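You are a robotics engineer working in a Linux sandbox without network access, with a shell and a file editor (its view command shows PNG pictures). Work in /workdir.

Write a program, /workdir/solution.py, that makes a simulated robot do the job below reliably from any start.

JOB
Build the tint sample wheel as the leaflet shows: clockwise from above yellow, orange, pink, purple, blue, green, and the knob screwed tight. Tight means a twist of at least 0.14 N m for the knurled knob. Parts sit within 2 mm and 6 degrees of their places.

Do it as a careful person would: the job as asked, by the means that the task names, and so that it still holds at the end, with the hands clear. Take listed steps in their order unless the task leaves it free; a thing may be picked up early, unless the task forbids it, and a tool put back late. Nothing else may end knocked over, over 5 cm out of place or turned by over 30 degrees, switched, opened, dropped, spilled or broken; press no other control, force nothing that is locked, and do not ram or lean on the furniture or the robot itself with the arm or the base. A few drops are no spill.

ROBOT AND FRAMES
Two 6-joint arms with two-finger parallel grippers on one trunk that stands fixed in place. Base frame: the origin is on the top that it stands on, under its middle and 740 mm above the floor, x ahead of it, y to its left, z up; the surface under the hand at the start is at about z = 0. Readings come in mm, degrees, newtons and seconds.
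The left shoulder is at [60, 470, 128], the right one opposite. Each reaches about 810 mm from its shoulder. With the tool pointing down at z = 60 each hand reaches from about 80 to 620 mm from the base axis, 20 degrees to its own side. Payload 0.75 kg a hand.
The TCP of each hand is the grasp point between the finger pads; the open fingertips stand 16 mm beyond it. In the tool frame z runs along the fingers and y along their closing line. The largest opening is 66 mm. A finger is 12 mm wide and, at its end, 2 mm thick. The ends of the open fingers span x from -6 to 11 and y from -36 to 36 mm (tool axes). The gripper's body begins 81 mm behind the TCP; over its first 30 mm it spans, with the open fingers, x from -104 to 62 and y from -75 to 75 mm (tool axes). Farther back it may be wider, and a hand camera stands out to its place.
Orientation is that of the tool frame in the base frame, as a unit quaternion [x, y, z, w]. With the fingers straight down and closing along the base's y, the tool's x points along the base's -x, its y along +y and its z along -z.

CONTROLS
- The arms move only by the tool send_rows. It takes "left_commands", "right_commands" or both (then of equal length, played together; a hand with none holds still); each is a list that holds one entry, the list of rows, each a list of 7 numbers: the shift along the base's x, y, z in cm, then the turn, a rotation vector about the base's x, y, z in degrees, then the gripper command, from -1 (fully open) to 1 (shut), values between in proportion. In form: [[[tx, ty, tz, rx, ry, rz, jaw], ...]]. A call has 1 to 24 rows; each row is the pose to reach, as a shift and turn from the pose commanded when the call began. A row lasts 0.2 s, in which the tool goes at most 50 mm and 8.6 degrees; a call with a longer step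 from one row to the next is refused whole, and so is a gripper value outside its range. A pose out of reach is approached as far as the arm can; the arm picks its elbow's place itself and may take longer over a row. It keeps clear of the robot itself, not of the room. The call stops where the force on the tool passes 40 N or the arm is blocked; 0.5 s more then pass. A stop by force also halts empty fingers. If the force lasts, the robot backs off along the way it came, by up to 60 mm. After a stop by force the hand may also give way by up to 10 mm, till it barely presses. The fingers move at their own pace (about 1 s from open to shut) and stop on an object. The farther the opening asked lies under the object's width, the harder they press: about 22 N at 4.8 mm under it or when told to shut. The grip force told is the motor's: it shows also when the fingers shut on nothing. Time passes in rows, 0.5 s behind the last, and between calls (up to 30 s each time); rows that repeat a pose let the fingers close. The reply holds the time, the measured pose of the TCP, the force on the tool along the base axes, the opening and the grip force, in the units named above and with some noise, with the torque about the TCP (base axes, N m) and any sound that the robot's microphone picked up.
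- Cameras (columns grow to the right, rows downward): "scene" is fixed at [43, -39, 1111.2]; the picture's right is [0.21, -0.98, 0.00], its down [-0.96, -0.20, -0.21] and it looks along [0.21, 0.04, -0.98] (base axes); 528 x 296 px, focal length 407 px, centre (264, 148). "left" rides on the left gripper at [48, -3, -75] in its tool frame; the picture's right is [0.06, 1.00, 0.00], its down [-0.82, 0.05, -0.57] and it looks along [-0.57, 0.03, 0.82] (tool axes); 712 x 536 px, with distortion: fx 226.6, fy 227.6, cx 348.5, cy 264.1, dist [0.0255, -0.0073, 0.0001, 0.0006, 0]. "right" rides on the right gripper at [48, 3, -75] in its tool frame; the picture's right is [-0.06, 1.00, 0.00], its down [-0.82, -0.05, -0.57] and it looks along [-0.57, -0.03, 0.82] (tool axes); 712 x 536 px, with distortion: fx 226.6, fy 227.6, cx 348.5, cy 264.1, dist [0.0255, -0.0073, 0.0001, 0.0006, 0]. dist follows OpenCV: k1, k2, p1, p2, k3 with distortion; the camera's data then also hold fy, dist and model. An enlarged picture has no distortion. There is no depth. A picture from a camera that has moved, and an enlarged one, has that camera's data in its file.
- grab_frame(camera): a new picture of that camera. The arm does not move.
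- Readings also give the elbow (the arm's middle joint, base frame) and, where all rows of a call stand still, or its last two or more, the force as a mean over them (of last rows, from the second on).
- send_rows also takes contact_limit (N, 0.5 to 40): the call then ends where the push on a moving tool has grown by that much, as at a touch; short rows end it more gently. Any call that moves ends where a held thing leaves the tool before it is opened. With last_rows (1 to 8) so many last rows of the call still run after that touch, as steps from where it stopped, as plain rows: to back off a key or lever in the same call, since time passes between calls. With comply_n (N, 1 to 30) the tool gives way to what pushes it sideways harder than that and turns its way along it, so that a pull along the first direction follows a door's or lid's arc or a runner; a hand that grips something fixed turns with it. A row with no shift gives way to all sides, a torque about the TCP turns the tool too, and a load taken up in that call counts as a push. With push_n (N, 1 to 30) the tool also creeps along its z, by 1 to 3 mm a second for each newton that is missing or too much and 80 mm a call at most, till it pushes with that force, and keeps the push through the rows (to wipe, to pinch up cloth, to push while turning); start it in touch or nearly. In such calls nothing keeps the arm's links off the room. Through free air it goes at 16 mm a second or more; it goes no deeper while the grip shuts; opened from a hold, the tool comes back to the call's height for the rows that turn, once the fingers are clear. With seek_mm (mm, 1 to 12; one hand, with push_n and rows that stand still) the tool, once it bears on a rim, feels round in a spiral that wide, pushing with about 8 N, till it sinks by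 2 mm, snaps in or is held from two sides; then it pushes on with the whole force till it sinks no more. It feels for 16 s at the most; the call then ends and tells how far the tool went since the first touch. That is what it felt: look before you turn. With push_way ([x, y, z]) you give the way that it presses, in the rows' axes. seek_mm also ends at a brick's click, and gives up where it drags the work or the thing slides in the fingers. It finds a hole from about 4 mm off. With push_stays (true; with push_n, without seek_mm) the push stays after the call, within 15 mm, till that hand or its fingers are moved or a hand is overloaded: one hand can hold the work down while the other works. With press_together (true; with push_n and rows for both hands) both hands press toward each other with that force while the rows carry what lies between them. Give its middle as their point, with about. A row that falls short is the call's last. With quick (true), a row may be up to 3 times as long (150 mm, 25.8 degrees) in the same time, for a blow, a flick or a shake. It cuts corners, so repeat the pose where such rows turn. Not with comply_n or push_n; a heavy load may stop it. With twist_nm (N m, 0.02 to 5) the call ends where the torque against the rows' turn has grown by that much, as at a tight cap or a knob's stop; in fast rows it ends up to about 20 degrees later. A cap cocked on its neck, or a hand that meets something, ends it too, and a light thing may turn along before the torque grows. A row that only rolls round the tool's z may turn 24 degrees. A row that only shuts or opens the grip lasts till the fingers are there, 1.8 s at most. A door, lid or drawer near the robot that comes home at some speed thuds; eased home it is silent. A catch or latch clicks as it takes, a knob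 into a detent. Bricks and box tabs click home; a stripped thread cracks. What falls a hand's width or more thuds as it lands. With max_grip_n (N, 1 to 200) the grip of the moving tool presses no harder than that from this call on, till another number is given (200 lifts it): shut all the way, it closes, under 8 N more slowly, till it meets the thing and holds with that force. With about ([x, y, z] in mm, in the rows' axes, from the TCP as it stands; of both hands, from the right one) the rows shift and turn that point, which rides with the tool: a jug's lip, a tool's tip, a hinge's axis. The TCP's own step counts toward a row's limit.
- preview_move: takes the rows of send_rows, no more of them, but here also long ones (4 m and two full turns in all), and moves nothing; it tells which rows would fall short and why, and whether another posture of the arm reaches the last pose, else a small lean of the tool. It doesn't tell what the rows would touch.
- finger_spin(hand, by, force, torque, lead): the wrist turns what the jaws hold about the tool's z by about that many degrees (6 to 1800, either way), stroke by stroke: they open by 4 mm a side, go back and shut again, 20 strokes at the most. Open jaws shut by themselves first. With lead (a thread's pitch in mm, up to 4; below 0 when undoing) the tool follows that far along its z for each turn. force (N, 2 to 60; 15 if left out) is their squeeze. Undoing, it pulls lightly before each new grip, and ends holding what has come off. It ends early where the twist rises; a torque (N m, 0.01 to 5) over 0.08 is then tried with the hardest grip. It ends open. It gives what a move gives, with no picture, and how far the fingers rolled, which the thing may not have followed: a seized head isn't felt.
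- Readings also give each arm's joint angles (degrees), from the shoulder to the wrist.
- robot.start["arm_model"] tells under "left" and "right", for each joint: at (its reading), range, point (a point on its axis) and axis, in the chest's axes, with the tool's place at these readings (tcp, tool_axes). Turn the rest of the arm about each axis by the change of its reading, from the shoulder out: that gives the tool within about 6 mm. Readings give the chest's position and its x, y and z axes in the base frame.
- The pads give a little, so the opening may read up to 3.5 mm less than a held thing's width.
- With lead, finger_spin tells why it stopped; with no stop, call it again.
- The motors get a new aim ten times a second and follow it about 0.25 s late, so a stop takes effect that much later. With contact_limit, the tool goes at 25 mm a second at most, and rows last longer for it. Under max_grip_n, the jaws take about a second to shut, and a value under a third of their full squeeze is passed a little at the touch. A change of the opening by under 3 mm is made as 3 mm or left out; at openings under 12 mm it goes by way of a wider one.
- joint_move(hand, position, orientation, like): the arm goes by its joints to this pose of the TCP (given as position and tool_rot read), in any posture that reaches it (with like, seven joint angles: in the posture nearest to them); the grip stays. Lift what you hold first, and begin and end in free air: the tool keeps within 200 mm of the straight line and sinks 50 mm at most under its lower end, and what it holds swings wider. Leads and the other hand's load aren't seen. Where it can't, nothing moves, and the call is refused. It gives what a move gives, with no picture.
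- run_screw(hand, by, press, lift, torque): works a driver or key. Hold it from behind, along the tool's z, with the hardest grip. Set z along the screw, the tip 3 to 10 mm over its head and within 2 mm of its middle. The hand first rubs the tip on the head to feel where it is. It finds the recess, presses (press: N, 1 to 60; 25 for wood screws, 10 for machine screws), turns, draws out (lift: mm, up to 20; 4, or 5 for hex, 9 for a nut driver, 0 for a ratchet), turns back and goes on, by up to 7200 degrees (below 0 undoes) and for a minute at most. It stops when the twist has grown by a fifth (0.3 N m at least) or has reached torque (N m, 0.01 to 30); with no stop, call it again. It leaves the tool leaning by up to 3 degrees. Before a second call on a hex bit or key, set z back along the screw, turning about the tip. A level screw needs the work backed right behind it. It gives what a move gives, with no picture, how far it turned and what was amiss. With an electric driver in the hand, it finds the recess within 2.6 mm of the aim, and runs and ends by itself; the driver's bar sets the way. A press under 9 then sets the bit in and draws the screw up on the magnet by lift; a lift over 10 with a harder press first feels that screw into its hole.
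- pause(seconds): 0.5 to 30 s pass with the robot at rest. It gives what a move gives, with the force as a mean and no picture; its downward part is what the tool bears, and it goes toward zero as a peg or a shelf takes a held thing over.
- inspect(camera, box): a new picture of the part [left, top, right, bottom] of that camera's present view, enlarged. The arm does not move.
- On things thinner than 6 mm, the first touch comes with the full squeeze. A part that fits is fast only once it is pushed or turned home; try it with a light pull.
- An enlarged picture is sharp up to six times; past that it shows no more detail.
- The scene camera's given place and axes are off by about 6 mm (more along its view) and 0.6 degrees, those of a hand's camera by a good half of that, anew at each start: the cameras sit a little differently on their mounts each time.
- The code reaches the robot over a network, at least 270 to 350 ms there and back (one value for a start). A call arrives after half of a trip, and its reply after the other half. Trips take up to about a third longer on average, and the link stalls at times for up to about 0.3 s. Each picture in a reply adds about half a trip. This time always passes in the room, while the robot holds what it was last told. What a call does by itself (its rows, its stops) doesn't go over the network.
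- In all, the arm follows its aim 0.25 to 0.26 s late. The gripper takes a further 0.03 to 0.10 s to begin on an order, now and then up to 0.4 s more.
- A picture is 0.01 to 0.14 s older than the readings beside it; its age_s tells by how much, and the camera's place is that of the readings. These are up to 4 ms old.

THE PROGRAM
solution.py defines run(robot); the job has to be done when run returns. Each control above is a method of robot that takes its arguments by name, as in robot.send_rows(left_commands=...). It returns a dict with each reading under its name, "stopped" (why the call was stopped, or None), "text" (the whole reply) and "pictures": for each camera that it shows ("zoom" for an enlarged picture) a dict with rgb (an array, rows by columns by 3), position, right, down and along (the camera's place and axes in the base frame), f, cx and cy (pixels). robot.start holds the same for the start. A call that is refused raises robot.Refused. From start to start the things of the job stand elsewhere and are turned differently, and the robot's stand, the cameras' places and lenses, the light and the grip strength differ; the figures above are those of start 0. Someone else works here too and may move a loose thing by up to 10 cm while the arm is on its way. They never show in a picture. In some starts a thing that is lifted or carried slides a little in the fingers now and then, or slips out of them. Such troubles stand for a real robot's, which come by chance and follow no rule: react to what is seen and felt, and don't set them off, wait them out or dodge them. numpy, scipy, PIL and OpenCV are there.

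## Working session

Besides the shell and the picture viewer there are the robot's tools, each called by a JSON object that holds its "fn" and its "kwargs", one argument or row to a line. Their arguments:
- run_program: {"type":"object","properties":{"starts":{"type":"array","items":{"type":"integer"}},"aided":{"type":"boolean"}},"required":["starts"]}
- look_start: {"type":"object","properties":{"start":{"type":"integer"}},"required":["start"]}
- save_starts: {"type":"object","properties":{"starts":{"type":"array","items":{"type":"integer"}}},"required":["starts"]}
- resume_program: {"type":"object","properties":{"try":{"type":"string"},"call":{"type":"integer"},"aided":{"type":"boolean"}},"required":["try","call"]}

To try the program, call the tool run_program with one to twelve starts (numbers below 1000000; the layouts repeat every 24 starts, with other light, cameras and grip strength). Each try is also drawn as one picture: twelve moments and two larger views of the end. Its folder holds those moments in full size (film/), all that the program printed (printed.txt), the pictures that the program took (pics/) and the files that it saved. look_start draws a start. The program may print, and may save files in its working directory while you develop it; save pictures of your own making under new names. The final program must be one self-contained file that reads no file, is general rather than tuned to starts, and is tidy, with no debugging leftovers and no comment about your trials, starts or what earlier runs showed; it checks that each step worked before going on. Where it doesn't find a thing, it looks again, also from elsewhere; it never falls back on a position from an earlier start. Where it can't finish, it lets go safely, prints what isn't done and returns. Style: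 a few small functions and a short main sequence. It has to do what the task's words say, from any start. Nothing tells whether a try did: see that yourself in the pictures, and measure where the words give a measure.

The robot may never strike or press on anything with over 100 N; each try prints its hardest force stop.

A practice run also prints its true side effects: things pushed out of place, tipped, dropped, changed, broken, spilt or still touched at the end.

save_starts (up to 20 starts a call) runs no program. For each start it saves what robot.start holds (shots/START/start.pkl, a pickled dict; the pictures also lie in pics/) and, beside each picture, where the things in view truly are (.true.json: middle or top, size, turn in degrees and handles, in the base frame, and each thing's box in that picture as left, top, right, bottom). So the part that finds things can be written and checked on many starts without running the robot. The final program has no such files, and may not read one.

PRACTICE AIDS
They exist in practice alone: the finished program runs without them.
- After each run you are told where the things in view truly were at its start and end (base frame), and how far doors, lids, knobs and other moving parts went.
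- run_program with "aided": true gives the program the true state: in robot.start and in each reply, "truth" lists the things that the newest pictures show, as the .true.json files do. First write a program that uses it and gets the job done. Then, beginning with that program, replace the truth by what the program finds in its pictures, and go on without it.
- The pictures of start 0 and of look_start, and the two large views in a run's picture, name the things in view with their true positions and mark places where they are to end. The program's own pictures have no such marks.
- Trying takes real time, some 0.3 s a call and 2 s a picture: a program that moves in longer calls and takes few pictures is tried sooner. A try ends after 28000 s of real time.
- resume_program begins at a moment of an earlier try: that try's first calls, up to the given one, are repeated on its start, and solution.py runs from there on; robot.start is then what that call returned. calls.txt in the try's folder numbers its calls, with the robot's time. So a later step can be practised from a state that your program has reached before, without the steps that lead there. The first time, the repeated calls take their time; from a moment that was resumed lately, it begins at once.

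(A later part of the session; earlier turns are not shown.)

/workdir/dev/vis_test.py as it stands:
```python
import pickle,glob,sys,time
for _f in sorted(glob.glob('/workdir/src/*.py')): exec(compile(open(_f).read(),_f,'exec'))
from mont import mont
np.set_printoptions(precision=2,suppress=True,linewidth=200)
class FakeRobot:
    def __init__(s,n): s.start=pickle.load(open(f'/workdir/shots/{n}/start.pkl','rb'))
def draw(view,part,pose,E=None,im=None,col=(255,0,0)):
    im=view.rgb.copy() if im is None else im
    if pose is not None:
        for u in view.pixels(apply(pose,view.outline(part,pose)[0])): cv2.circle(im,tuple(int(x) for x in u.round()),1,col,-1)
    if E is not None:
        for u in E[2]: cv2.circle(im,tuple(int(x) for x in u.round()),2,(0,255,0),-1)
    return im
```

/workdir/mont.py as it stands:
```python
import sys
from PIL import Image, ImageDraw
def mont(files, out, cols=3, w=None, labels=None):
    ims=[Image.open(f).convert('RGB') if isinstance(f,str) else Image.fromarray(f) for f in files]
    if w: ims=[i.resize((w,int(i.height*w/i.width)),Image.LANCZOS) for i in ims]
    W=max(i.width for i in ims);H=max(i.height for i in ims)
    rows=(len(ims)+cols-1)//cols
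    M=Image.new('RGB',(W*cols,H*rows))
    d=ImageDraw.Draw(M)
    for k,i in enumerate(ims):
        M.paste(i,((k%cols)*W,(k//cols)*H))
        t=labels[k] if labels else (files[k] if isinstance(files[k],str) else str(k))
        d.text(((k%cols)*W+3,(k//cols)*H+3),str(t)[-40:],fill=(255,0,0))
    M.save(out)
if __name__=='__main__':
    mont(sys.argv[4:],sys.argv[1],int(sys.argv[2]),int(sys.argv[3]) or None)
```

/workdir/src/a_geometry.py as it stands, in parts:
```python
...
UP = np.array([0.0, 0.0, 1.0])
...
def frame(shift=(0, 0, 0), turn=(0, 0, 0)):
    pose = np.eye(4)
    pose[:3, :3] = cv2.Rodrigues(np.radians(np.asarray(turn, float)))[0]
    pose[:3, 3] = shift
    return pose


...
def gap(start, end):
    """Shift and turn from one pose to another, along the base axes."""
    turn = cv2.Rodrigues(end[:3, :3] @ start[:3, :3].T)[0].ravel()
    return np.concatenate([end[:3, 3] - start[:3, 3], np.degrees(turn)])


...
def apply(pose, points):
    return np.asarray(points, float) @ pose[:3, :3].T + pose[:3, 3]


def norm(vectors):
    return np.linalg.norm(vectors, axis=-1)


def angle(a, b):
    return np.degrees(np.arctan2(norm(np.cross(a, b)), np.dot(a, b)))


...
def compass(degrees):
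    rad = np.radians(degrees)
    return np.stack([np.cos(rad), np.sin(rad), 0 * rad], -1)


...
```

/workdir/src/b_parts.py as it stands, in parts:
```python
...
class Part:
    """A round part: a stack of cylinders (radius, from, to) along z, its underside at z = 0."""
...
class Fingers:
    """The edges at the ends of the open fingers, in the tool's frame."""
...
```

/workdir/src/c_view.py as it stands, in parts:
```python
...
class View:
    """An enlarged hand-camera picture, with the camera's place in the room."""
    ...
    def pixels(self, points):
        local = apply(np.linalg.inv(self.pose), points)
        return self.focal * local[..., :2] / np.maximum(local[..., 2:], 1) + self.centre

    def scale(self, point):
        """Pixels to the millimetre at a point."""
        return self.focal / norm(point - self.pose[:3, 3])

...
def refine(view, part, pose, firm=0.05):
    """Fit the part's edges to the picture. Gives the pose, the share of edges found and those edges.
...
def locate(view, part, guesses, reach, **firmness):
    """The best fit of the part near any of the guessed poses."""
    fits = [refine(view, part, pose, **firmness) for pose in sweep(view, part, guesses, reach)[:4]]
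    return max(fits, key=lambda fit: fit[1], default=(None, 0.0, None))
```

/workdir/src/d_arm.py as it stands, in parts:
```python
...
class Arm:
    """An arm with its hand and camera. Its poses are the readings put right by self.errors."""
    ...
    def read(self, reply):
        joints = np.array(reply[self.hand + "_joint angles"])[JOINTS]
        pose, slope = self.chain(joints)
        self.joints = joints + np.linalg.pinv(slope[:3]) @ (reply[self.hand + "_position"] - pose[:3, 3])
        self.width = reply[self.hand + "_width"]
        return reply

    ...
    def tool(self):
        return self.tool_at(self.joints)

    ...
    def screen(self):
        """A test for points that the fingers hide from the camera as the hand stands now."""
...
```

```bash
cd /workdir; grep -v "^adjust [1-8] " runs/013_start0/log.txt;  grep -h -E "^adjust 9|^foot|reach|Trouble" runs/013_start[123]/log.txt
```

```text
adjust 9 0 [-0.   -0.11  0.26  2.7   0.03 -1.67 -1.35 -1.73  5.79 -0.02  0.19  0.07 -0.28 -0.26  0.3 ] (array([349.87, -52.15,   0.  ]), np.float64(0.10836581593635866))
adjust 9 1 [-0.   -0.14  0.22  2.69  0.08 -1.7  -1.14 -1.19  5.69  0.14  0.13  0.   -0.26 -0.14  0.21] (array([350.13, -51.86,   0.  ]), np.float64(0.11705623022144893))
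foot [350.13 -51.86   0.  ] [359. -45.   0.]
arrive [-1.31 -0.79 -0.29 -0.21  0.42 -0.18]
  step 8 [ 0.15  1.87 -2.31  0.36  0.17  0.42]
  step 16 [-0.27 -1.47  3.98 -0.48  0.12 -0.24]
  step 22 [ 0.61 -0.48 -1.58 -0.15 -0.16 -0.26]
  step 27 [0.85 0.47 0.7  0.09 0.09 0.32]
  step 32 [0.49 1.03 0.2  0.39 0.26 0.31]
  step 32 [-0.57 -1.86  1.01 -0.43  0.44 -0.09]
  step 32 [-1.43  1.41 -0.02  0.51  0.73 -0.1 ]
arrive [ 1.06 -1.7  -2.08 -0.24  0.09 -0.05]
  step 8 [-0.4   2.05  0.4   0.42  0.54  0.43]
  step 16 [-0.19 -0.26 -1.55 -0.26  0.3  -0.04]
  step 22 [ 0.59  0.01 -1.09 -0.23  0.08 -0.03]
  step 27 [-0.66 -1.33  4.59 -0.61  0.49  0.06]
  step 32 [ 1.24  0.16  0.27 -0.16 -0.07  0.05]
  step 32 [-0.18  0.34  1.05 -0.2   0.51  0.2 ]
  step 32 [ 0.45 -1.24  1.65 -0.65  0.27  0.18]
arrive [ 4.11 -1.13 -1.42  0.16 -0.37 -0.07]
  step 8 [-1.48  0.22  3.06 -0.78  0.45  0.03]
  step 16 [-1.03  1.26  2.2  -0.09  0.4   0.03]
  step 22 [ 0.13 -0.89  0.01 -0.12  0.39  0.02]
  step 27 [ 0.11  0.19 -2.62  0.22  0.36  0.01]
  step 32 [-0.23 -0.45  1.7  -0.02  0.54  0.45]
  step 32 [-0.13 -0.45  1.19  0.12  0.39 -0.02]
  step 32 [-0.02 -1.04  0.29 -0.    0.33 -0.04]
adjust 9 0 [-0.   -0.48  0.03  0.69 -0.74 -5.2  -3.53 -0.42  6.97 -0.21  0.25 -0.06 -0.04 -0.19  0.45] (array([359.78, -43.54,   0.  ]), np.float64(0.15351737618537267))
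adjust 9 1 [-0.    0.08 -0.05  0.7  -0.77 -4.76 -3.84 -0.67  6.45 -0.17  0.32 -0.52 -0.47  0.23  0.16] (array([360.  , -43.07,   0.  ]), np.float64(0.16285856542971927))
foot [360.   -43.07   0.  ] [359. -45.   0.]
arrive [ 0.29  1.18  1.72  0.6   0.1  -0.35]
  step 8 [ 0.41 -0.34 -1.32  0.16  0.05 -0.36]
  step 16 [-0.55  0.91  3.81  0.46  0.34  0.13]
  step 22 [ 0.46  0.01 -2.21  0.23  0.12  0.11]
  step 27 [-1.23 -1.   -2.63 -0.13  0.62 -0.2 ]
  step 32 [ 0.9   0.07  1.78  0.12  0.19 -0.24]
  step 32 [ 0.7   1.27  1.61  0.44  0.25 -0.15]
  step 32 [ 0.9  -0.83  0.57 -0.07  0.23 -0.26]
arrive [ 0.68  3.67  0.05  0.19 -0.11  0.23]
  step 8 [ 0.01 -0.55 -1.1  -0.42 -0.29  0.2 ]
  step 16 [-0.86 -0.19  1.22 -0.28  0.02  0.18]
  step 22 [ 1.05  0.59  0.22 -0.07 -0.51  0.18]
  step 27 [-0.84 -0.52 -1.19 -0.44  0.02  0.19]
  step 32 [-0.63 -0.73 -2.9  -0.47  0.03  0.17]
  step 32 [ 1.09  0.75  3.92 -0.21 -0.4   0.2 ]
  step 32 [ 0.49  1.26  0.84  0.06 -0.24 -0.04]
arrive [ 4.32  0.06  1.57 -0.09 -0.25 -0.22]
  step 8 [-0.06  0.14 -0.38  0.42  0.47 -0.36]
  step 16 [-1.04  0.02 -0.88  0.34  0.68 -0.25]
  step 22 [ 0.09 -0.22  3.12  0.36  0.28  0.24]
  step 27 [-0.51  0.18 -0.97  0.43  0.37 -0.13]
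  step 32 [-0.09  0.76  0.73  0.49  0.33 -0.14]
  step 32 [ 0.91  0.16 -0.09  0.33  0.02 -0.52]
  step 32 [-0.99  0.46 -0.07  0.39  0.49 -0.52]
adjust 9 0 [ 0.    0.5  -0.98 -2.15  0.82  3.34  3.24 -4.99 -4.09 -0.17 -0.04 -0.04 -4.21 -0.08  0.11] (array([317.36, -41.24,   0.  ]), np.float64(0.118893177176253))
adjust 9 1 [ 0.    0.34 -0.83 -2.15  0.7   3.45  3.05 -4.96 -3.67 -0.18  0.03  0.08 -3.71 -0.01  0.16] (array([317.37, -41.29,   0.  ]), np.float64(0.12085979841954149))
foot [317.37 -41.29   0.  ] [309. -45.   0.]
adjust 9 0 [ 0.   -1.24  0.55  1.   -1.21  2.7  -1.12  1.2  -1.31 -0.3   0.35  0.04  0.14 -0.73  0.57] (array([307.93, -43.16,   0.  ]), np.float64(0.12355157511156258))
adjust 9 0 [ 0.   -1.24  0.55  1.   -1.21  2.7  -1.12  1.2  -1.31 -0.3   0.35  0.05  0.14 -0.73  0.57] (array([307.93, -43.16,   0.  ]), np.float64(0.12355126873645401))
foot [307.93 -43.16   0.  ] [309. -45.   0.]
adjust 9 0 [-0.    0.31 -0.5   2.18  0.39 -1.26  1.86 -1.04 -4.65 -0.12 -0.04  0.06 -3.73 -0.31  0.18] (array([302.66, -49.37,   0.  ]), np.float64(0.08779953547642981))
adjust 9 1 [-0.   -0.01 -0.3   2.19  0.24 -0.72  1.74 -0.64 -4.02 -0.15  0.01  0.62 -2.81 -0.1   0.29] (array([302.57, -49.34,   0.  ]), np.float64(0.09641701049799685))
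foot [302.57 -49.34   0.  ] [309. -45.   0.]
adjust 9 0 [-0.    0.04 -0.33  0.26 -3.3  -2.98 -2.85 -2.58 -0.55 -0.04 -0.21 -0.04 -0.92  0.06 -0.01] (array([323.22, -43.37,   0.  ]), np.float64(0.21101338776520018))
adjust 9 0 [-0.    0.04 -0.33  0.26 -3.3  -2.98 -2.85 -2.58 -0.55 -0.04 -0.21 -0.04 -0.92  0.06 -0.01] (array([323.22, -43.37,   0.  ]), np.float64(0.2110110135400297))
foot [323.22 -43.37   0.  ] [309. -45.   0.]
    raise Trouble("the arm met something")
<run_path>.Trouble: the arm met something
adjust 9 0 [-0.   -1.16  1.05  1.68 -1.13 -3.5  -4.73  1.28  8.81  0.2   0.06  0.05  0.51  0.45  0.34] (array([304.3, -48. ,   0. ]), np.float64(0.10637595035250347))
adjust 9 1 [-0.   -1.08  0.95  1.67 -1.04 -3.43 -4.5   1.4   8.55  0.22 -0.01  0.11  0.36  0.44  0.32] (array([304.31, -47.91,   0.  ]), np.float64(0.11086635671836306))
foot [304.31 -47.91   0.  ] [309. -45.   0.]
adjust 9 0 [-0.   -1.    0.2  -3.81  1.64 -1.01  0.3   0.3   2.99  0.07 -0.06 -0.05  0.87 -0.84  0.5 ] (array([312.01, -53.74,   0.  ]), np.float64(0.1418875115263162))
adjust 9 0 [-0.   -0.99  0.2  -3.81  1.64 -1.01  0.3   0.3   2.99  0.07 -0.06 -0.05  0.87 -0.84  0.5 ] (array([312.01, -53.74,   0.  ]), np.float64(0.14188708143853057))
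foot [312.01 -53.74   0.  ] [309. -45.   0.]
```

```bash
cd /workdir && tail -3 runs/013_start2/calls.txt; cat > /tmp/t.py <<'EOF'
exec(open('dev/vis_test.py').read())
ims=[]
for s in(0,1,3):
    D,M,st=pickle.load(open(f'runs/013_start{s}/d.pkl','rb'))
    ims+=[d['pic']['rgb'] for d in D if d['tag']=='over']+[d['pic']['rgb'] for d in D if d['tag']=='footover'][:1]
mont(ims,'/tmp/a.png',5,400)
EOF
python3 /tmp/t.py
```

```text
130 246.6 s send_rows
131 246.9 s inspect
132 250.4 s send_rows
```

View /tmp/a.png

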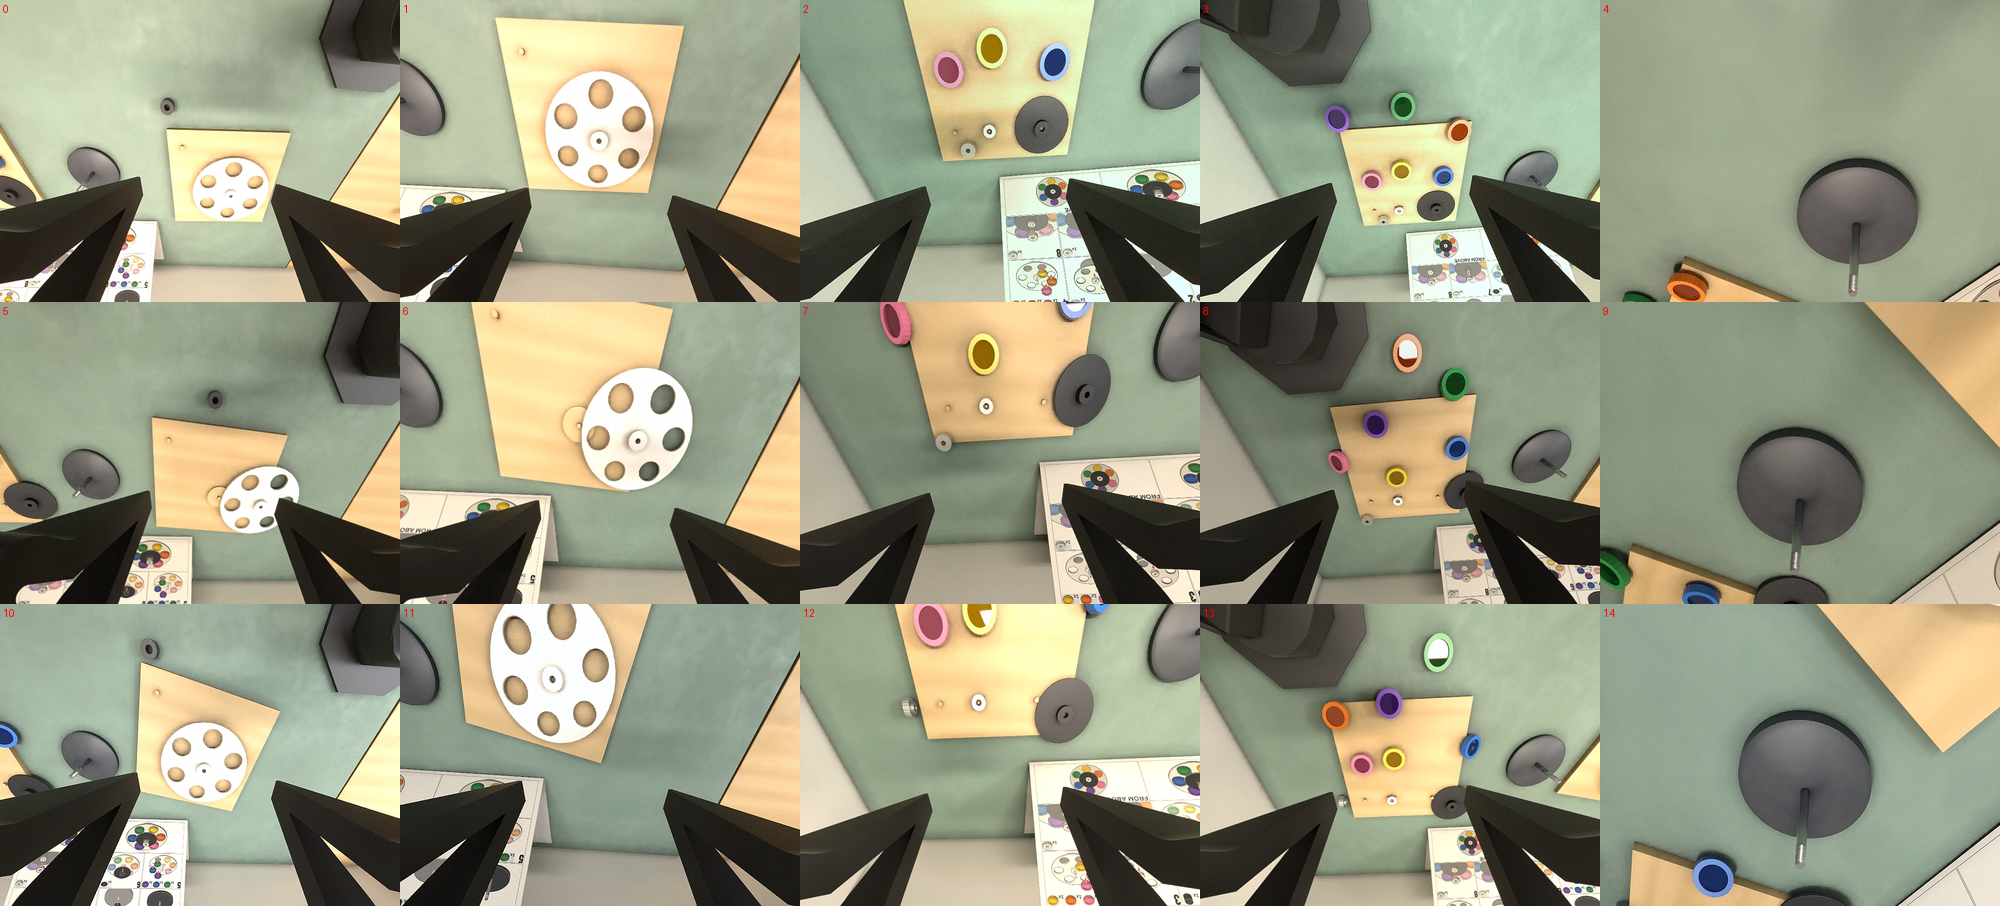

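View /workdir/runs/013_start2/film.png

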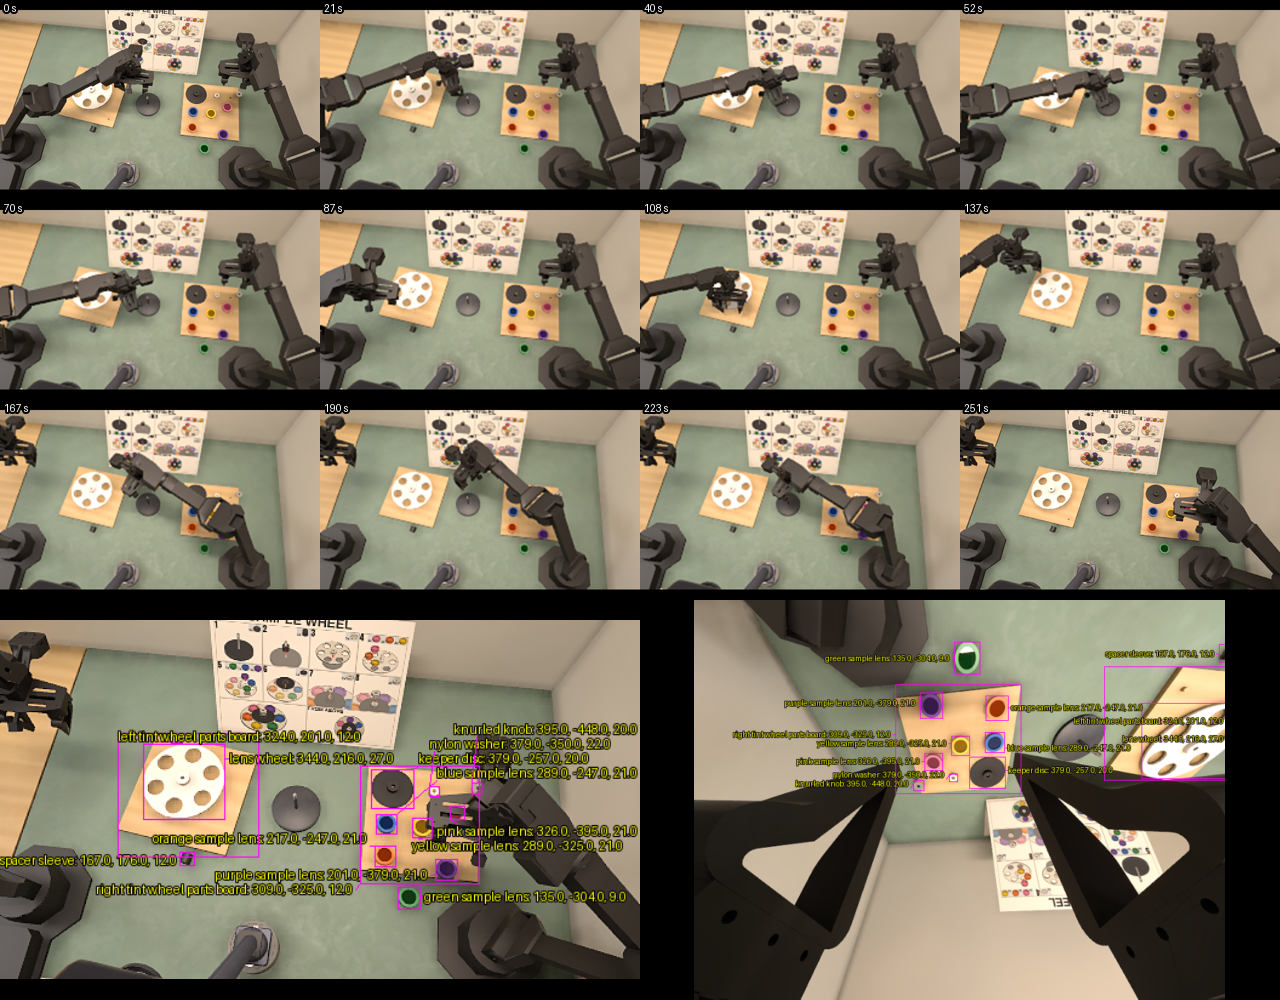

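```bash
cd /workdir && cat > /tmp/t.py <<'EOF'
exec(open('dev/vis_test.py').read())
ims=[]
for s,n in((2,'spacer sleeve'),(1,'spacer sleeve'),(3,'knurled knob'),(3,'blue sample lens'),(1,'keeper disc')):
    D,M,st=pickle.load(open(f'runs/013_start{s}/d.pkl','rb'))
    ims+=[d['pic']['rgb'] for d in D if d['tag']==n][1:5]
mont(ims,'/tmp/a.png',4,490)
EOF
python3 /tmp/t.py
```

```text
(no output)
```

View /tmp/a.png

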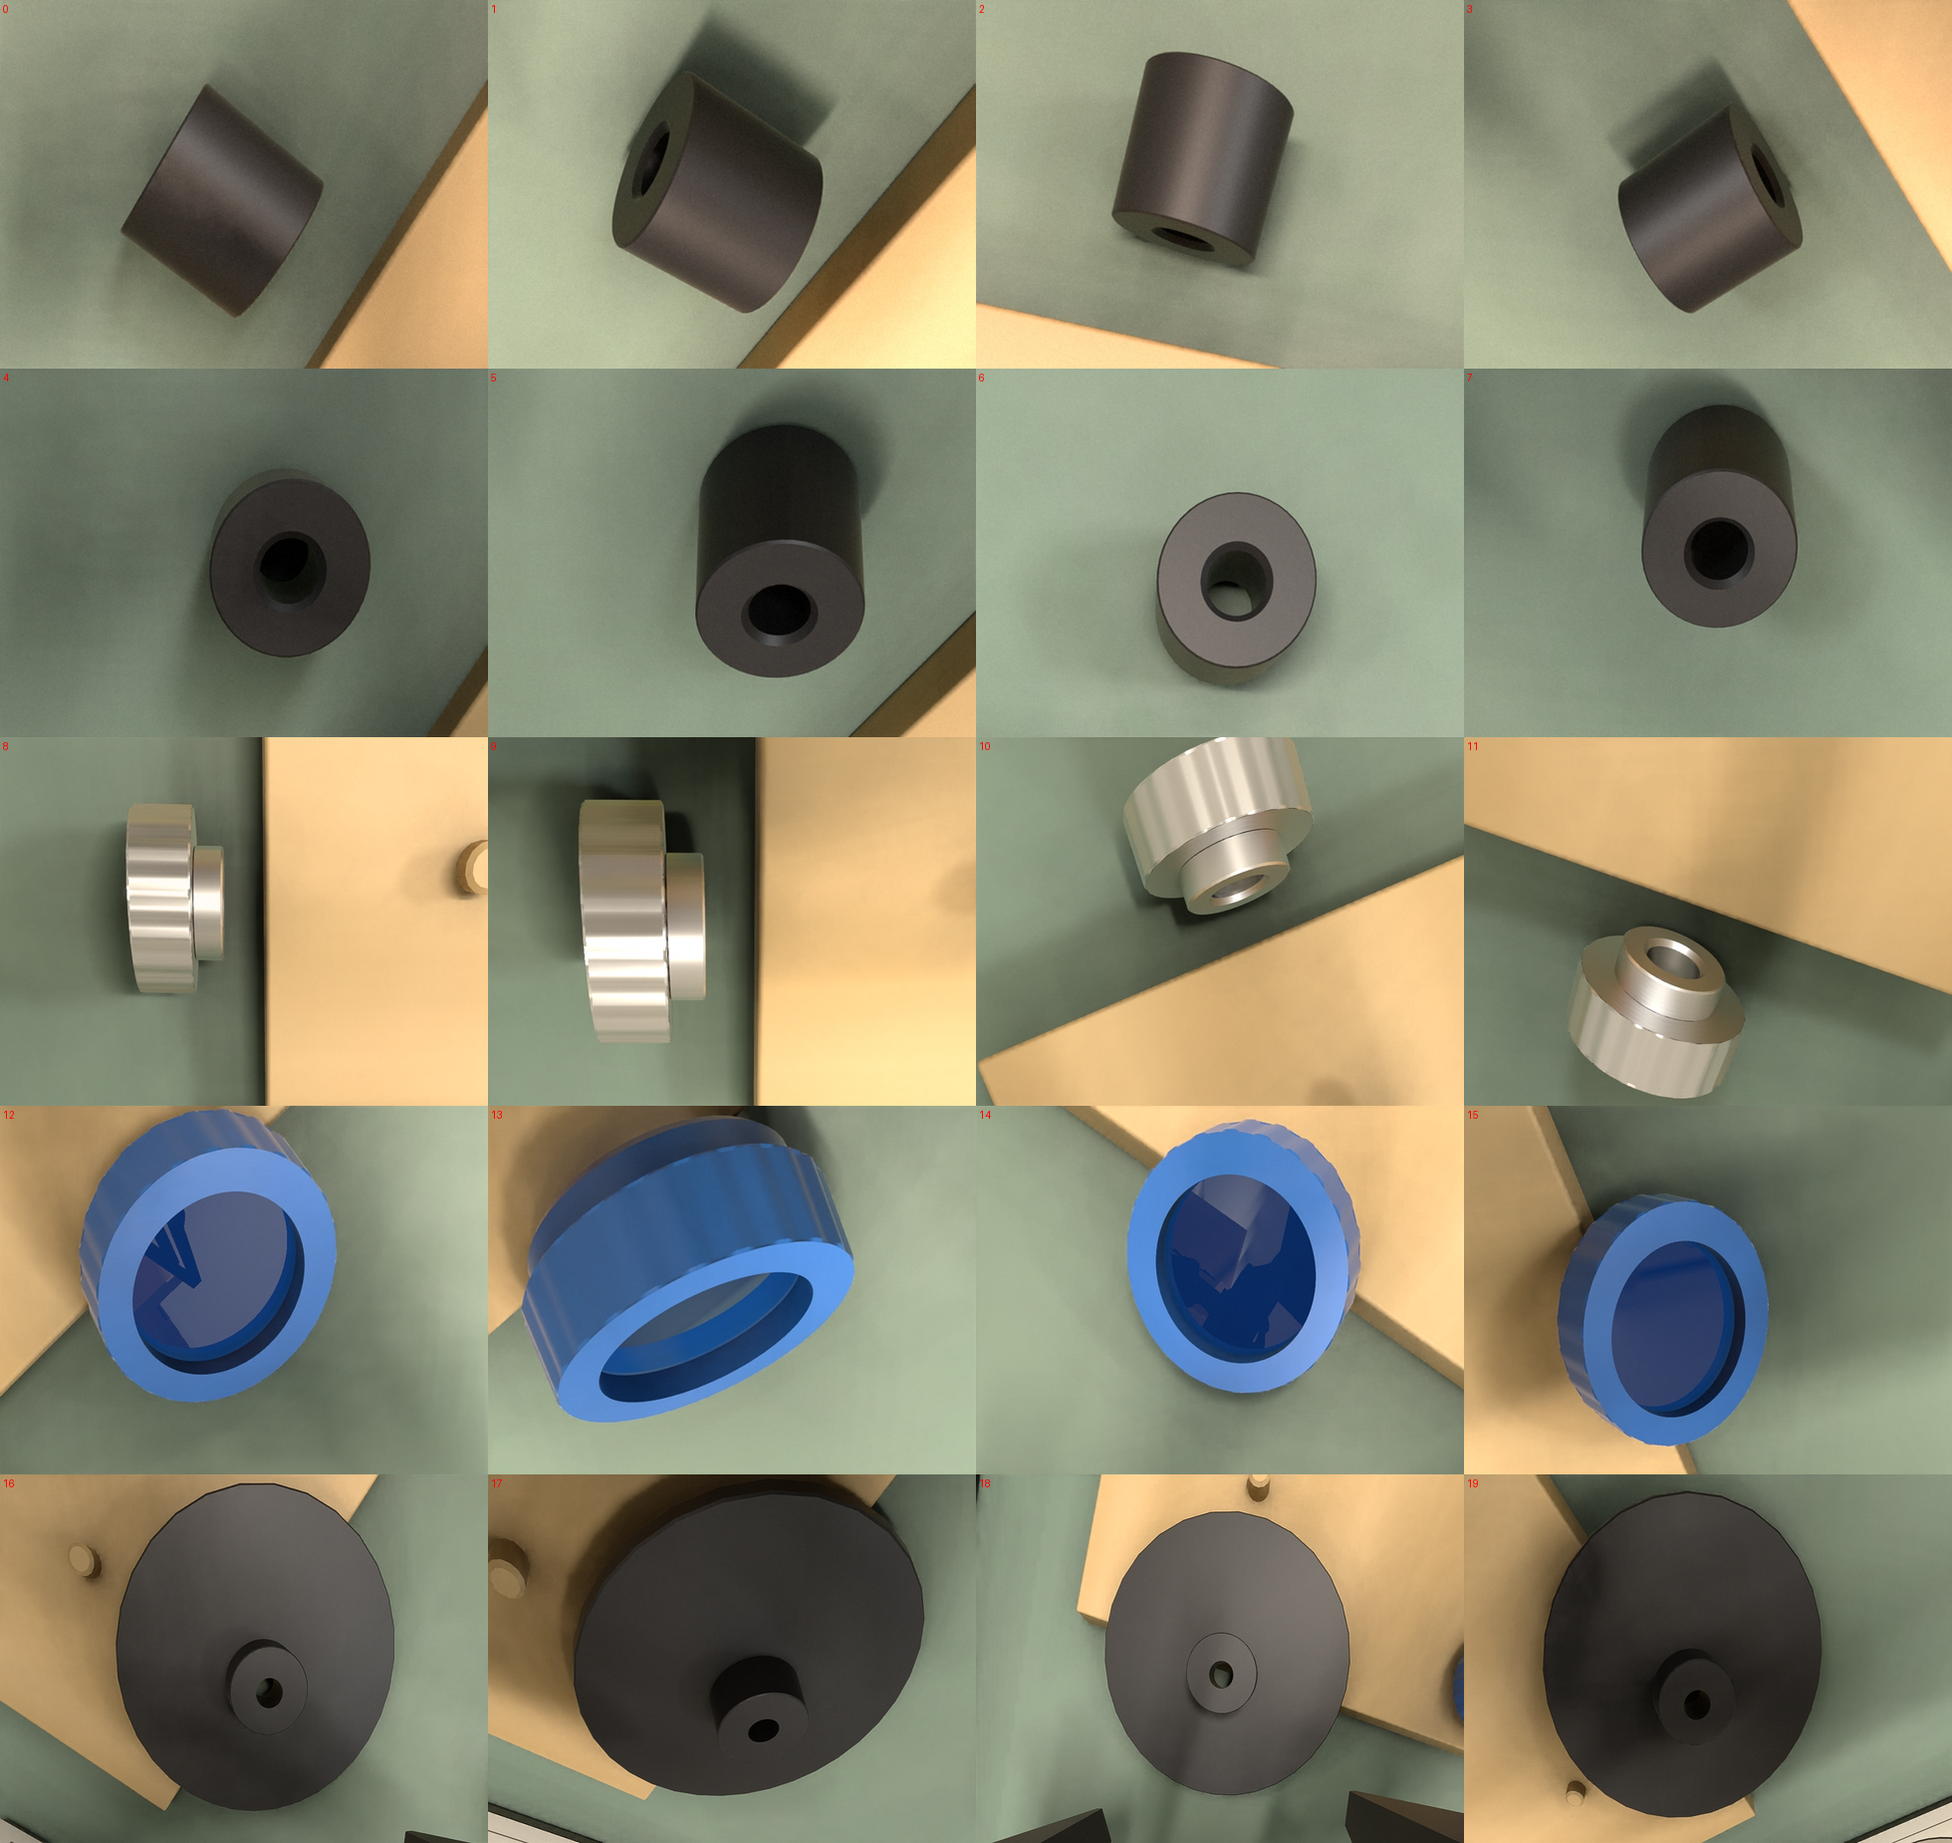

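```bash
cd /workdir && cat > dev/data.py <<'EOF'
exec(open('/workdir/dev/vis_test.py').read())
def load(path,n=None):
    D,M,st=pickle.load(open(path,'rb'))
    R=type('R',(),{'start':st})
    A={h:Arm(R,h) for h in M}
    for h in M: A[h].mount=M[h]
    fin={d['hand']:d['errors'] for d in D}
    def view(d,final=True):
        a=A[d['hand']];a.errors=fin[d['hand']] if final else d['errors'];a.joints=d['joints'];a.width=d['width']
        v=View(d['pic'],a.tool@a.eye,a.screen());v.joints=d['joints'];v.arm=a;v.tool=a.tool
        return v
    return D,view
EOF
cat > /tmp/geo.py <<'EOF'
exec(open('dev/data.py').read())
P={'spacer sleeve':Part('s',[(11.8,0,22)],5.3),'lens wheel':Part('w',[(92,0,4),(15,4,18)],4.5,holes=[(*(64*compass(a))[:2],4,19) for a in range(0,360,60)]),
'blue sample lens':Part('l',[(17.5,0,5),(21,5,17)],15),'keeper disc':Part('k',[(47.7,0,3),(13,3,16)],4.4),'nylon washer':Part('w',[(10.8,0,5)],5.2),'knurled knob':Part('k',[(8.5,0,5),(13.6,5,15)],4.3)}
P['yellow sample lens']=P['blue sample lens']
ims=[]
for n,part in P.items():
  for s in(0,1,2,3):
    D,view=load(f'runs/013_start{s}/d.pkl');D=[d for d in D if d['tag']==n]
    if not D: continue
    V=[view(d) for d in D];t=D[-1]['truth'][n];c=np.array(t['centre'])
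    tilts=[0] if t['tilt']<8 else [min(t['tilt'],90)]
    G=[frame(c+dz*UP,tl*compass(a))@frame([0,0,-part.height/2],[0,0,sp]) for tl in tilts for a in (range(0,360,20) if tl else [0]) for dz in(-3,0,3) for sp in (range(0,60,5) if part.holes else [0])]
    k=3 if len(V)>3 else 0
    pose,sup,E=locate(V[k],part,G,22)
    fits=[locate(v,part,[pose],4) for v in V]
    keep=[(v,f) for v,f in zip(V,fits) if f[1]>.45]
    if len(keep)<3: print(n,s,'few',sup,[round(f[1],2) for f in fits]);continue
    rs=sorted({round(r[3],2) for r in part.rims});zs=sorted({r[2] for r in part.rims})[:-1]
    def res(x):
        p0=pose@frame(x[:3],x[3:6]);out=[]
        for i,(v,(pp,_,(p,nn,f))) in enumerate(keep):
            p=apply(frame(turn=[0,0,0 if part.holes else gap(frame(),inv(pose)@pp)[5]]),p);cen=np.zeros_like(p)
            if part.holes:
                H=np.array([h[:3] for h in part.holes]);dd=norm(p[:,None,:2]-H[None,:,:2]);ish=abs(dd.min(1)-part.holes[0][3])<.01;cen[ish,:2]=H[dd.argmin(1)[ish],:2]
            q=p-cen;r=norm(q[:,:2]);q2=q.copy()
            for j,r0 in enumerate(rs): m=abs(r-r0)<.02;q2[m,:2]*=(r0+x[6+j])/r0
            for j,z0 in enumerate(zs): q2[abs(q[:,2]-z0)<.001,2]+=x[6+len(rs)+j]
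            e=x[NG+3*i:NG+3*i+3]
            out.append(((v.pixels(apply(p0,q2+cen)+e)-f)*nn).sum(1)/v.scale(c)/.1/np.sqrt(len(p)/30))
        return np.r_[np.concatenate(out),x[NG:]/.5,x[6:NG]/2,x[5]*(0 if part.holes else 100)]
    NG=6+len(rs)+len(zs)
    o=least_squares(res,np.zeros(NG+3*len(keep)),loss='soft_l1');x=o.x;p0=pose@frame(x[:3],x[3:6])
    print(n,s,'R',np.array(rs)+x[6:6+len(rs)],'Z',np.array(zs)+x[6+len(rs):NG],'mid',apply(p0,[0,0,part.height/2])-c,'tilt %.1f/%d'%(angle(p0[:3,2],UP),t['tilt']),'sup',np.array([f[1] for f in fits]),'e',abs(x[NG:]).max().round(1))
    if s in(1,3): ims+=[draw(v,part,f[0],f[2]) for v,f in keep[2:3]]
mont(ims,'/tmp/a.png',4,490)
EOF
python3 /tmp/geo.py
```

```text
spacer sleeve 0 R [ 5.43 11.95] Z [0.11] mid [-6.43 -4.61 -0.57] tilt 0.6/0 sup [0.88 0.83 0.65 0.73 0.87] e 0.5
spacer sleeve 1 R [ 5.41 11.95] Z [0.26] mid [ 4.98  1.74 -0.63] tilt 0.5/0 sup [0.93 0.81 0.64 0.72 0.82] e 1.4
spacer sleeve 2 R [ 5.34 11.91] Z [-0.03] mid [-3.42 -3.51 -1.25] tilt 90.2/90 sup [0.87 0.95 0.69 0.84 0.9 ] e 0.3
spacer sleeve 3 R [ 5.43 11.95] Z [0.3] mid [-3.39 -0.43 -0.74] tilt 0.2/0 sup [0.84 0.83 0.77 0.69 0.87] e 0.7
lens wheel 0 R [ 4.32 14.84 18.93 91.91] Z [1.6  5.42] mid [-4.56 -7.79 -1.04] tilt 0.1/0 sup [0.91 0.9  0.83 0.83 0.86] e 0.3
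lens wheel 1 R [ 4.27 14.93 18.89 91.95] Z [1.39 5.39] mid [ 2.97  4.16 -0.81] tilt 4.3/4 sup [0.9  0.91 0.84 0.86 0.87] e 0.3
lens wheel 2 R [ 4.27 14.89 18.91 91.93] Z [1.26 5.38] mid [-3.   -4.94 -0.93] tilt 0.1/0 sup [0.85 0.84 0.81 0.83 0.82] e 0.4
lens wheel 3 R [ 4.38 14.92 18.94 91.88] Z [0.58 4.93] mid [-2.61 -2.65 -0.51] tilt 0.2/0 sup [0.89 0.91 0.84 0.86 0.85] e 0.3
blue sample lens 0 R [15.24 17.5  21.25] Z [0.   5.01] mid [ 1.67  1.79 -0.77] tilt 0.3/0 sup [0.51 0.56 0.48 0.41 0.37] e 0.3
blue sample lens 1 R [15.26 17.5  21.12] Z [-0.   14.06] mid [-0.19  1.12 -0.75] tilt 0.4/0 sup [0.44 0.54 0.48 0.47 0.38] e 0.4
blue sample lens 3 R [15.3  17.58 21.18] Z [-0.01  5.03] mid [-0.42 -7.95 -0.53] tilt 34.6/35 sup [0.56 0.6  0.54 0.44 0.5 ] e 1.1
keeper disc 0 R [ 4.42 13.07 47.92] Z [0.31 3.33] mid [ 1.79  2.19 -1.  ] tilt 0.1/0 sup [0.9  0.89 0.61 0.91 0.74] e 0.3
keeper disc 1 R [ 4.38 12.95 47.65] Z [0.1  3.06] mid [-0.19  1.55 -0.09] tilt 13.8/14 sup [0.78 0.79 0.56 0.93 0.7 ] e 0.3
keeper disc 3 R [ 4.39 13.04 47.71] Z [0.5  3.46] mid [ -0.55 -11.56   0.78] tilt 0.2/0 sup [0.89 0.89 0.58 0.89 0.72] e 0.5
nylon washer 0 R [ 5.27 11.  ] Z [0.4] mid [ 2.29  2.33 -1.94] tilt 0.5/0 sup [0.99 1.   0.65 0.94 0.84] e 0.3
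nylon washer 1 R [ 5.26 10.96] Z [0.35] mid [ 0.9   1.6  -0.83] tilt 0.4/0 sup [1.   1.   0.55 0.94 0.87] e 0.4
nylon washer 3 R [ 5.25 10.97] Z [0.55] mid [ -3.18 -10.7    0.68] tilt 0.4/0 sup [0.99 0.96 0.59 0.93 0.81] e 0.4
knurled knob 0 R [ 4.35  8.5  13.75] Z [-0.    4.87] mid [ 2.48  2.49 -1.97] tilt 0.1/0 sup [1.   1.   0.89 0.67 0.88] e 0.3
knurled knob 1 R [ 4.32  8.5  13.67] Z [0.  4.9] mid [1.45 1.76 0.64] tilt 0.9/0 sup [1.   1.   0.9  0.67 0.87] e 0.3
knurled knob 3 R [ 4.3   8.47 13.78] Z [-0.09  4.92] mid [ -5.56 -11.08   1.96] tilt 89.2/90 sup [0.66 0.56 0.75 0.69 0.64] e 2.0
yellow sample lens 0 few 0.5185185185185185 [np.float64(0.61), np.float64(0.43), np.float64(0.46), np.float64(0.36), np.float64(0.45)]
yellow sample lens 1 R [15.34 17.5  21.19] Z [0.   4.96] mid [ 0.74  1.26 -0.77] tilt 0.3/0 sup [0.65 0.51 0.4  0.49 0.42] e 0.2
yellow sample lens 3 R [15.39 17.5  21.31] Z [-0.    5.47] mid [-3.07 -8.53 -0.65] tilt 0.7/0 sup [0.57 0.64 0.45 0.46 0.46] e 0.3
```

View /tmp/a.png

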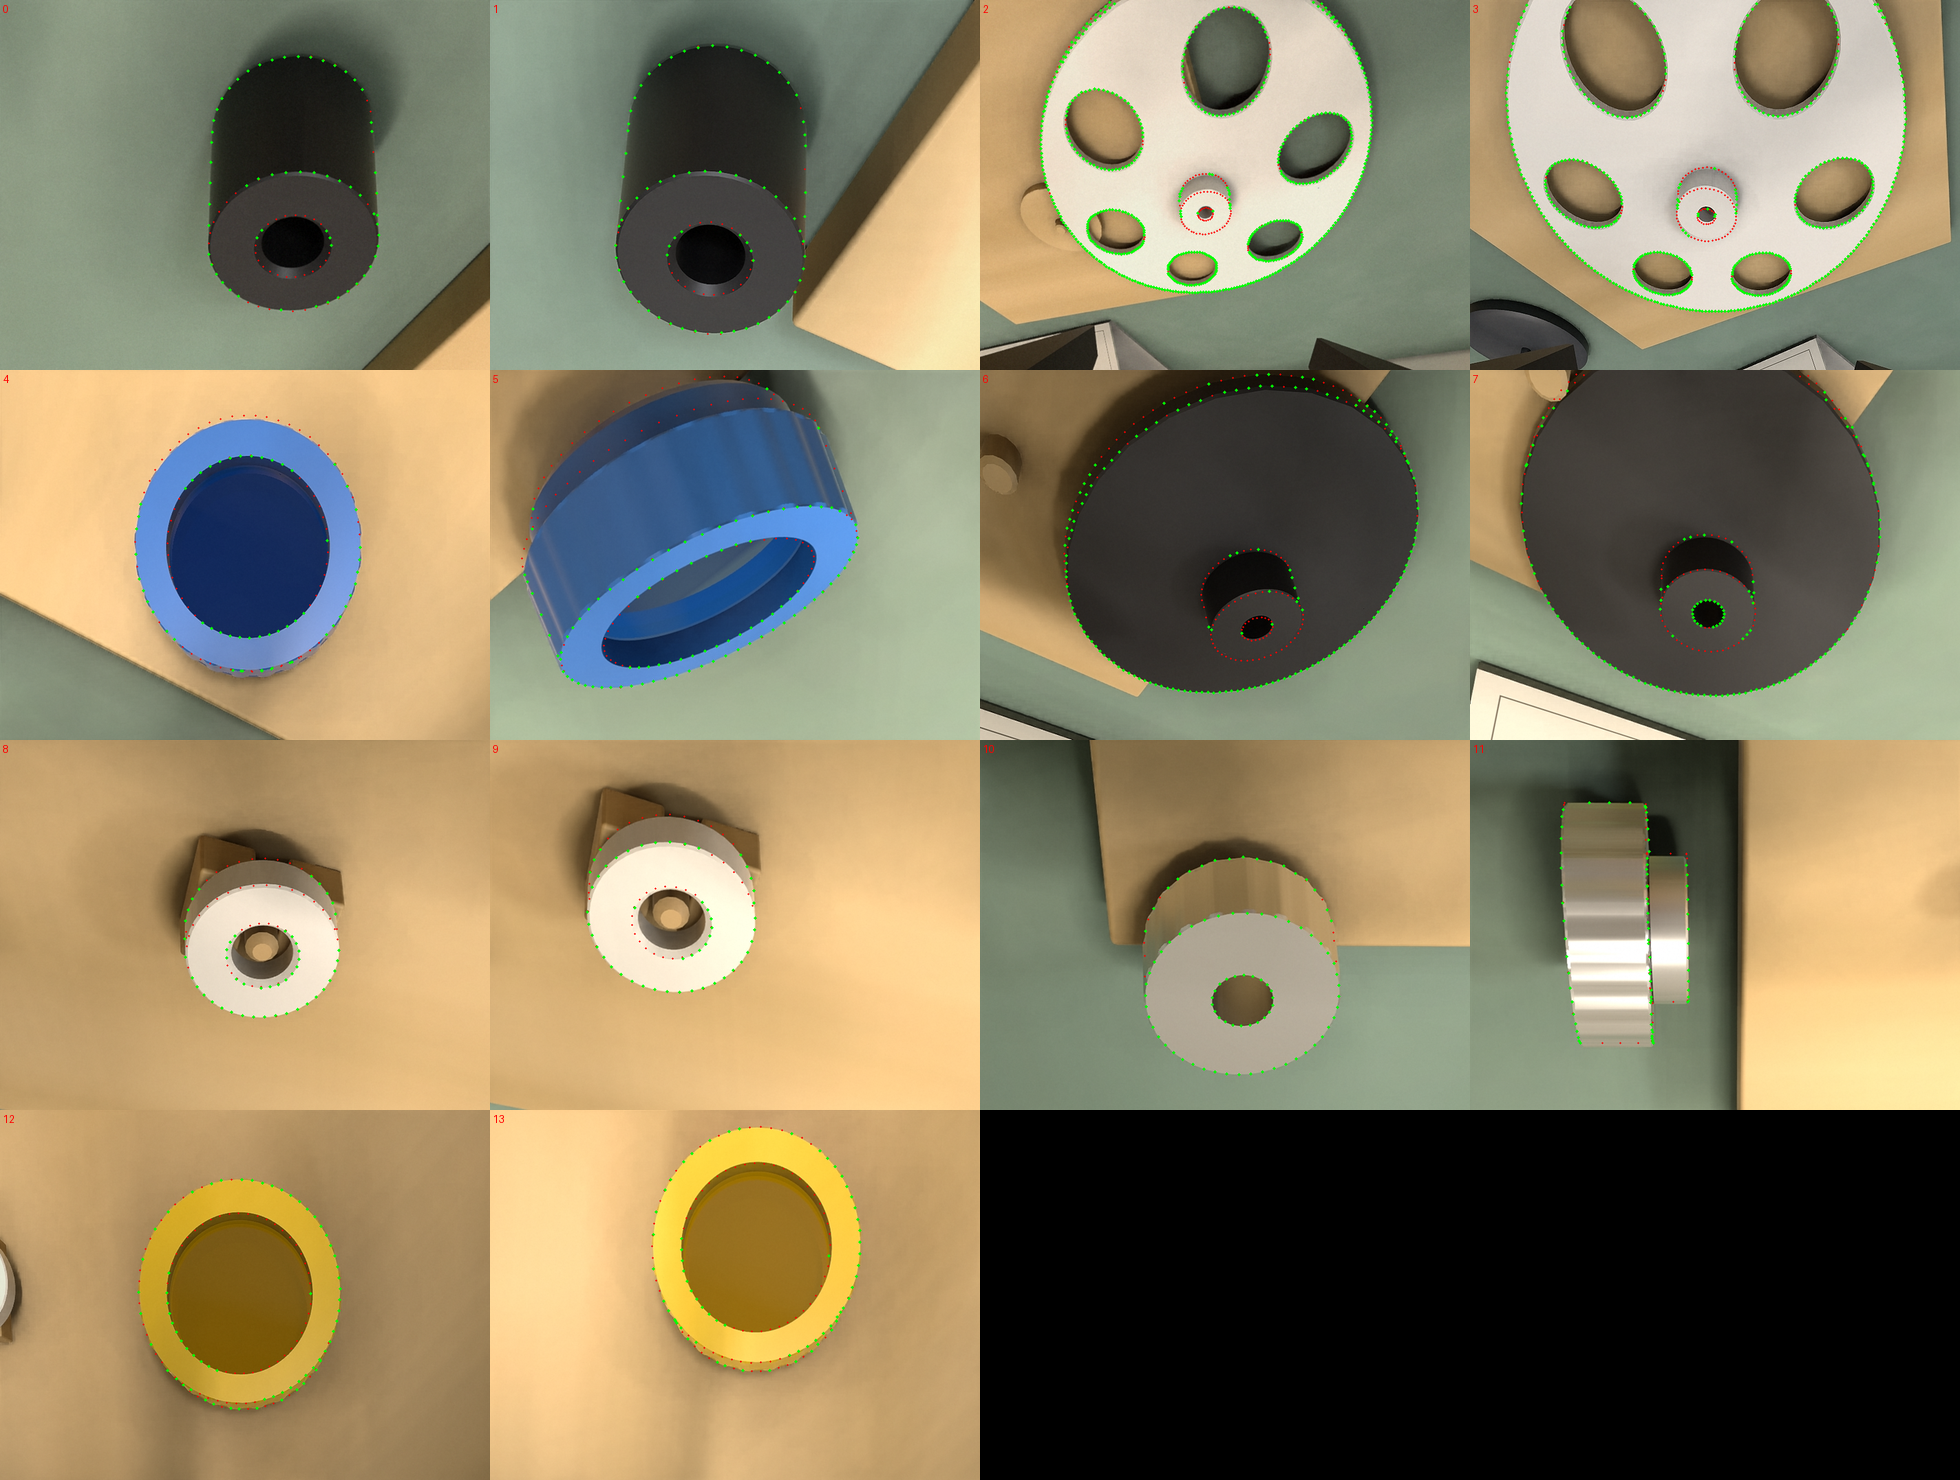

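```bash
cd /workdir && cat > /tmp/t.py <<'EOF'
exec(open('dev/data.py').read())
ims=[]
for s in(0,1,2,3):
    D,view=load(f'runs/013_start{s}/d.pkl')
    for h in('left','right'):
        d=[d for d in D if d['tag']=='cal' and d['hand']==h][-1]
        v=view(d,False);v.screen=None
        p,sup,E=refine(v,Fingers(),v.tool,firm=[0.05]*3+[30]*3)
        p2,sup2,E2=refine(v,Fingers(),v.tool,firm=[0.05]*3+[3]*3)
        print(s,h,gap(frame(),inv(v.tool)@p),round(sup,2),gap(frame(),inv(v.tool)@p2),round(sup2,2))
        im=draw(v,Fingers(),v.tool,col=(0,0,255));ims.append(draw(v,Fingers(),p,E,im)[150:430])
mont(ims,'/tmp/a.png',2,900)
EOF
python3 /tmp/t.py
```

```text
0 left [-0.24 -0.63  0.35  0.01 -0.   -0.  ] 0.61 [-0.21 -0.58  0.35  0.21 -0.33  0.  ] 0.7
0 right [ 0.57 -0.3   0.96 -0.01 -0.    0.  ] 0.68 [ 0.62 -0.32  0.95 -0.1  -0.33 -0.  ] 0.7
1 left [ 0.32  0.   -1.05  0.   -0.01 -0.  ] 0.62 [ 0.36 -0.03 -1.1  -0.05 -0.41  0.  ] 0.67
1 right [ 0.89  0.51  2.    0.02 -0.   -0.  ] 0.54 [ 0.72  0.69  2.21  0.74 -0.3  -0.  ] 0.56
2 left [ 0.25  0.06 -2.02  0.01 -0.01 -0.  ] 0.56 [ 0.35  0.13 -2.06  0.2  -0.43  0.  ] 0.63
2 right [-0.09 -0.74  0.07  0.   -0.   -0.  ] 0.41 [-0.16 -0.57  0.01  0.46 -0.2   0.  ] 0.64
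3 left [-0.33 -0.04  0.73  0.01 -0.01 -0.  ] 0.68 [-0.27  0.01  0.72  0.16 -0.42  0.  ] 0.72
3 right [ 0.18 -0.85  1.94 -0.   -0.    0.  ] 0.49 [ 0.11 -1.    1.92 -0.41 -0.37 -0.  ] 0.48
```

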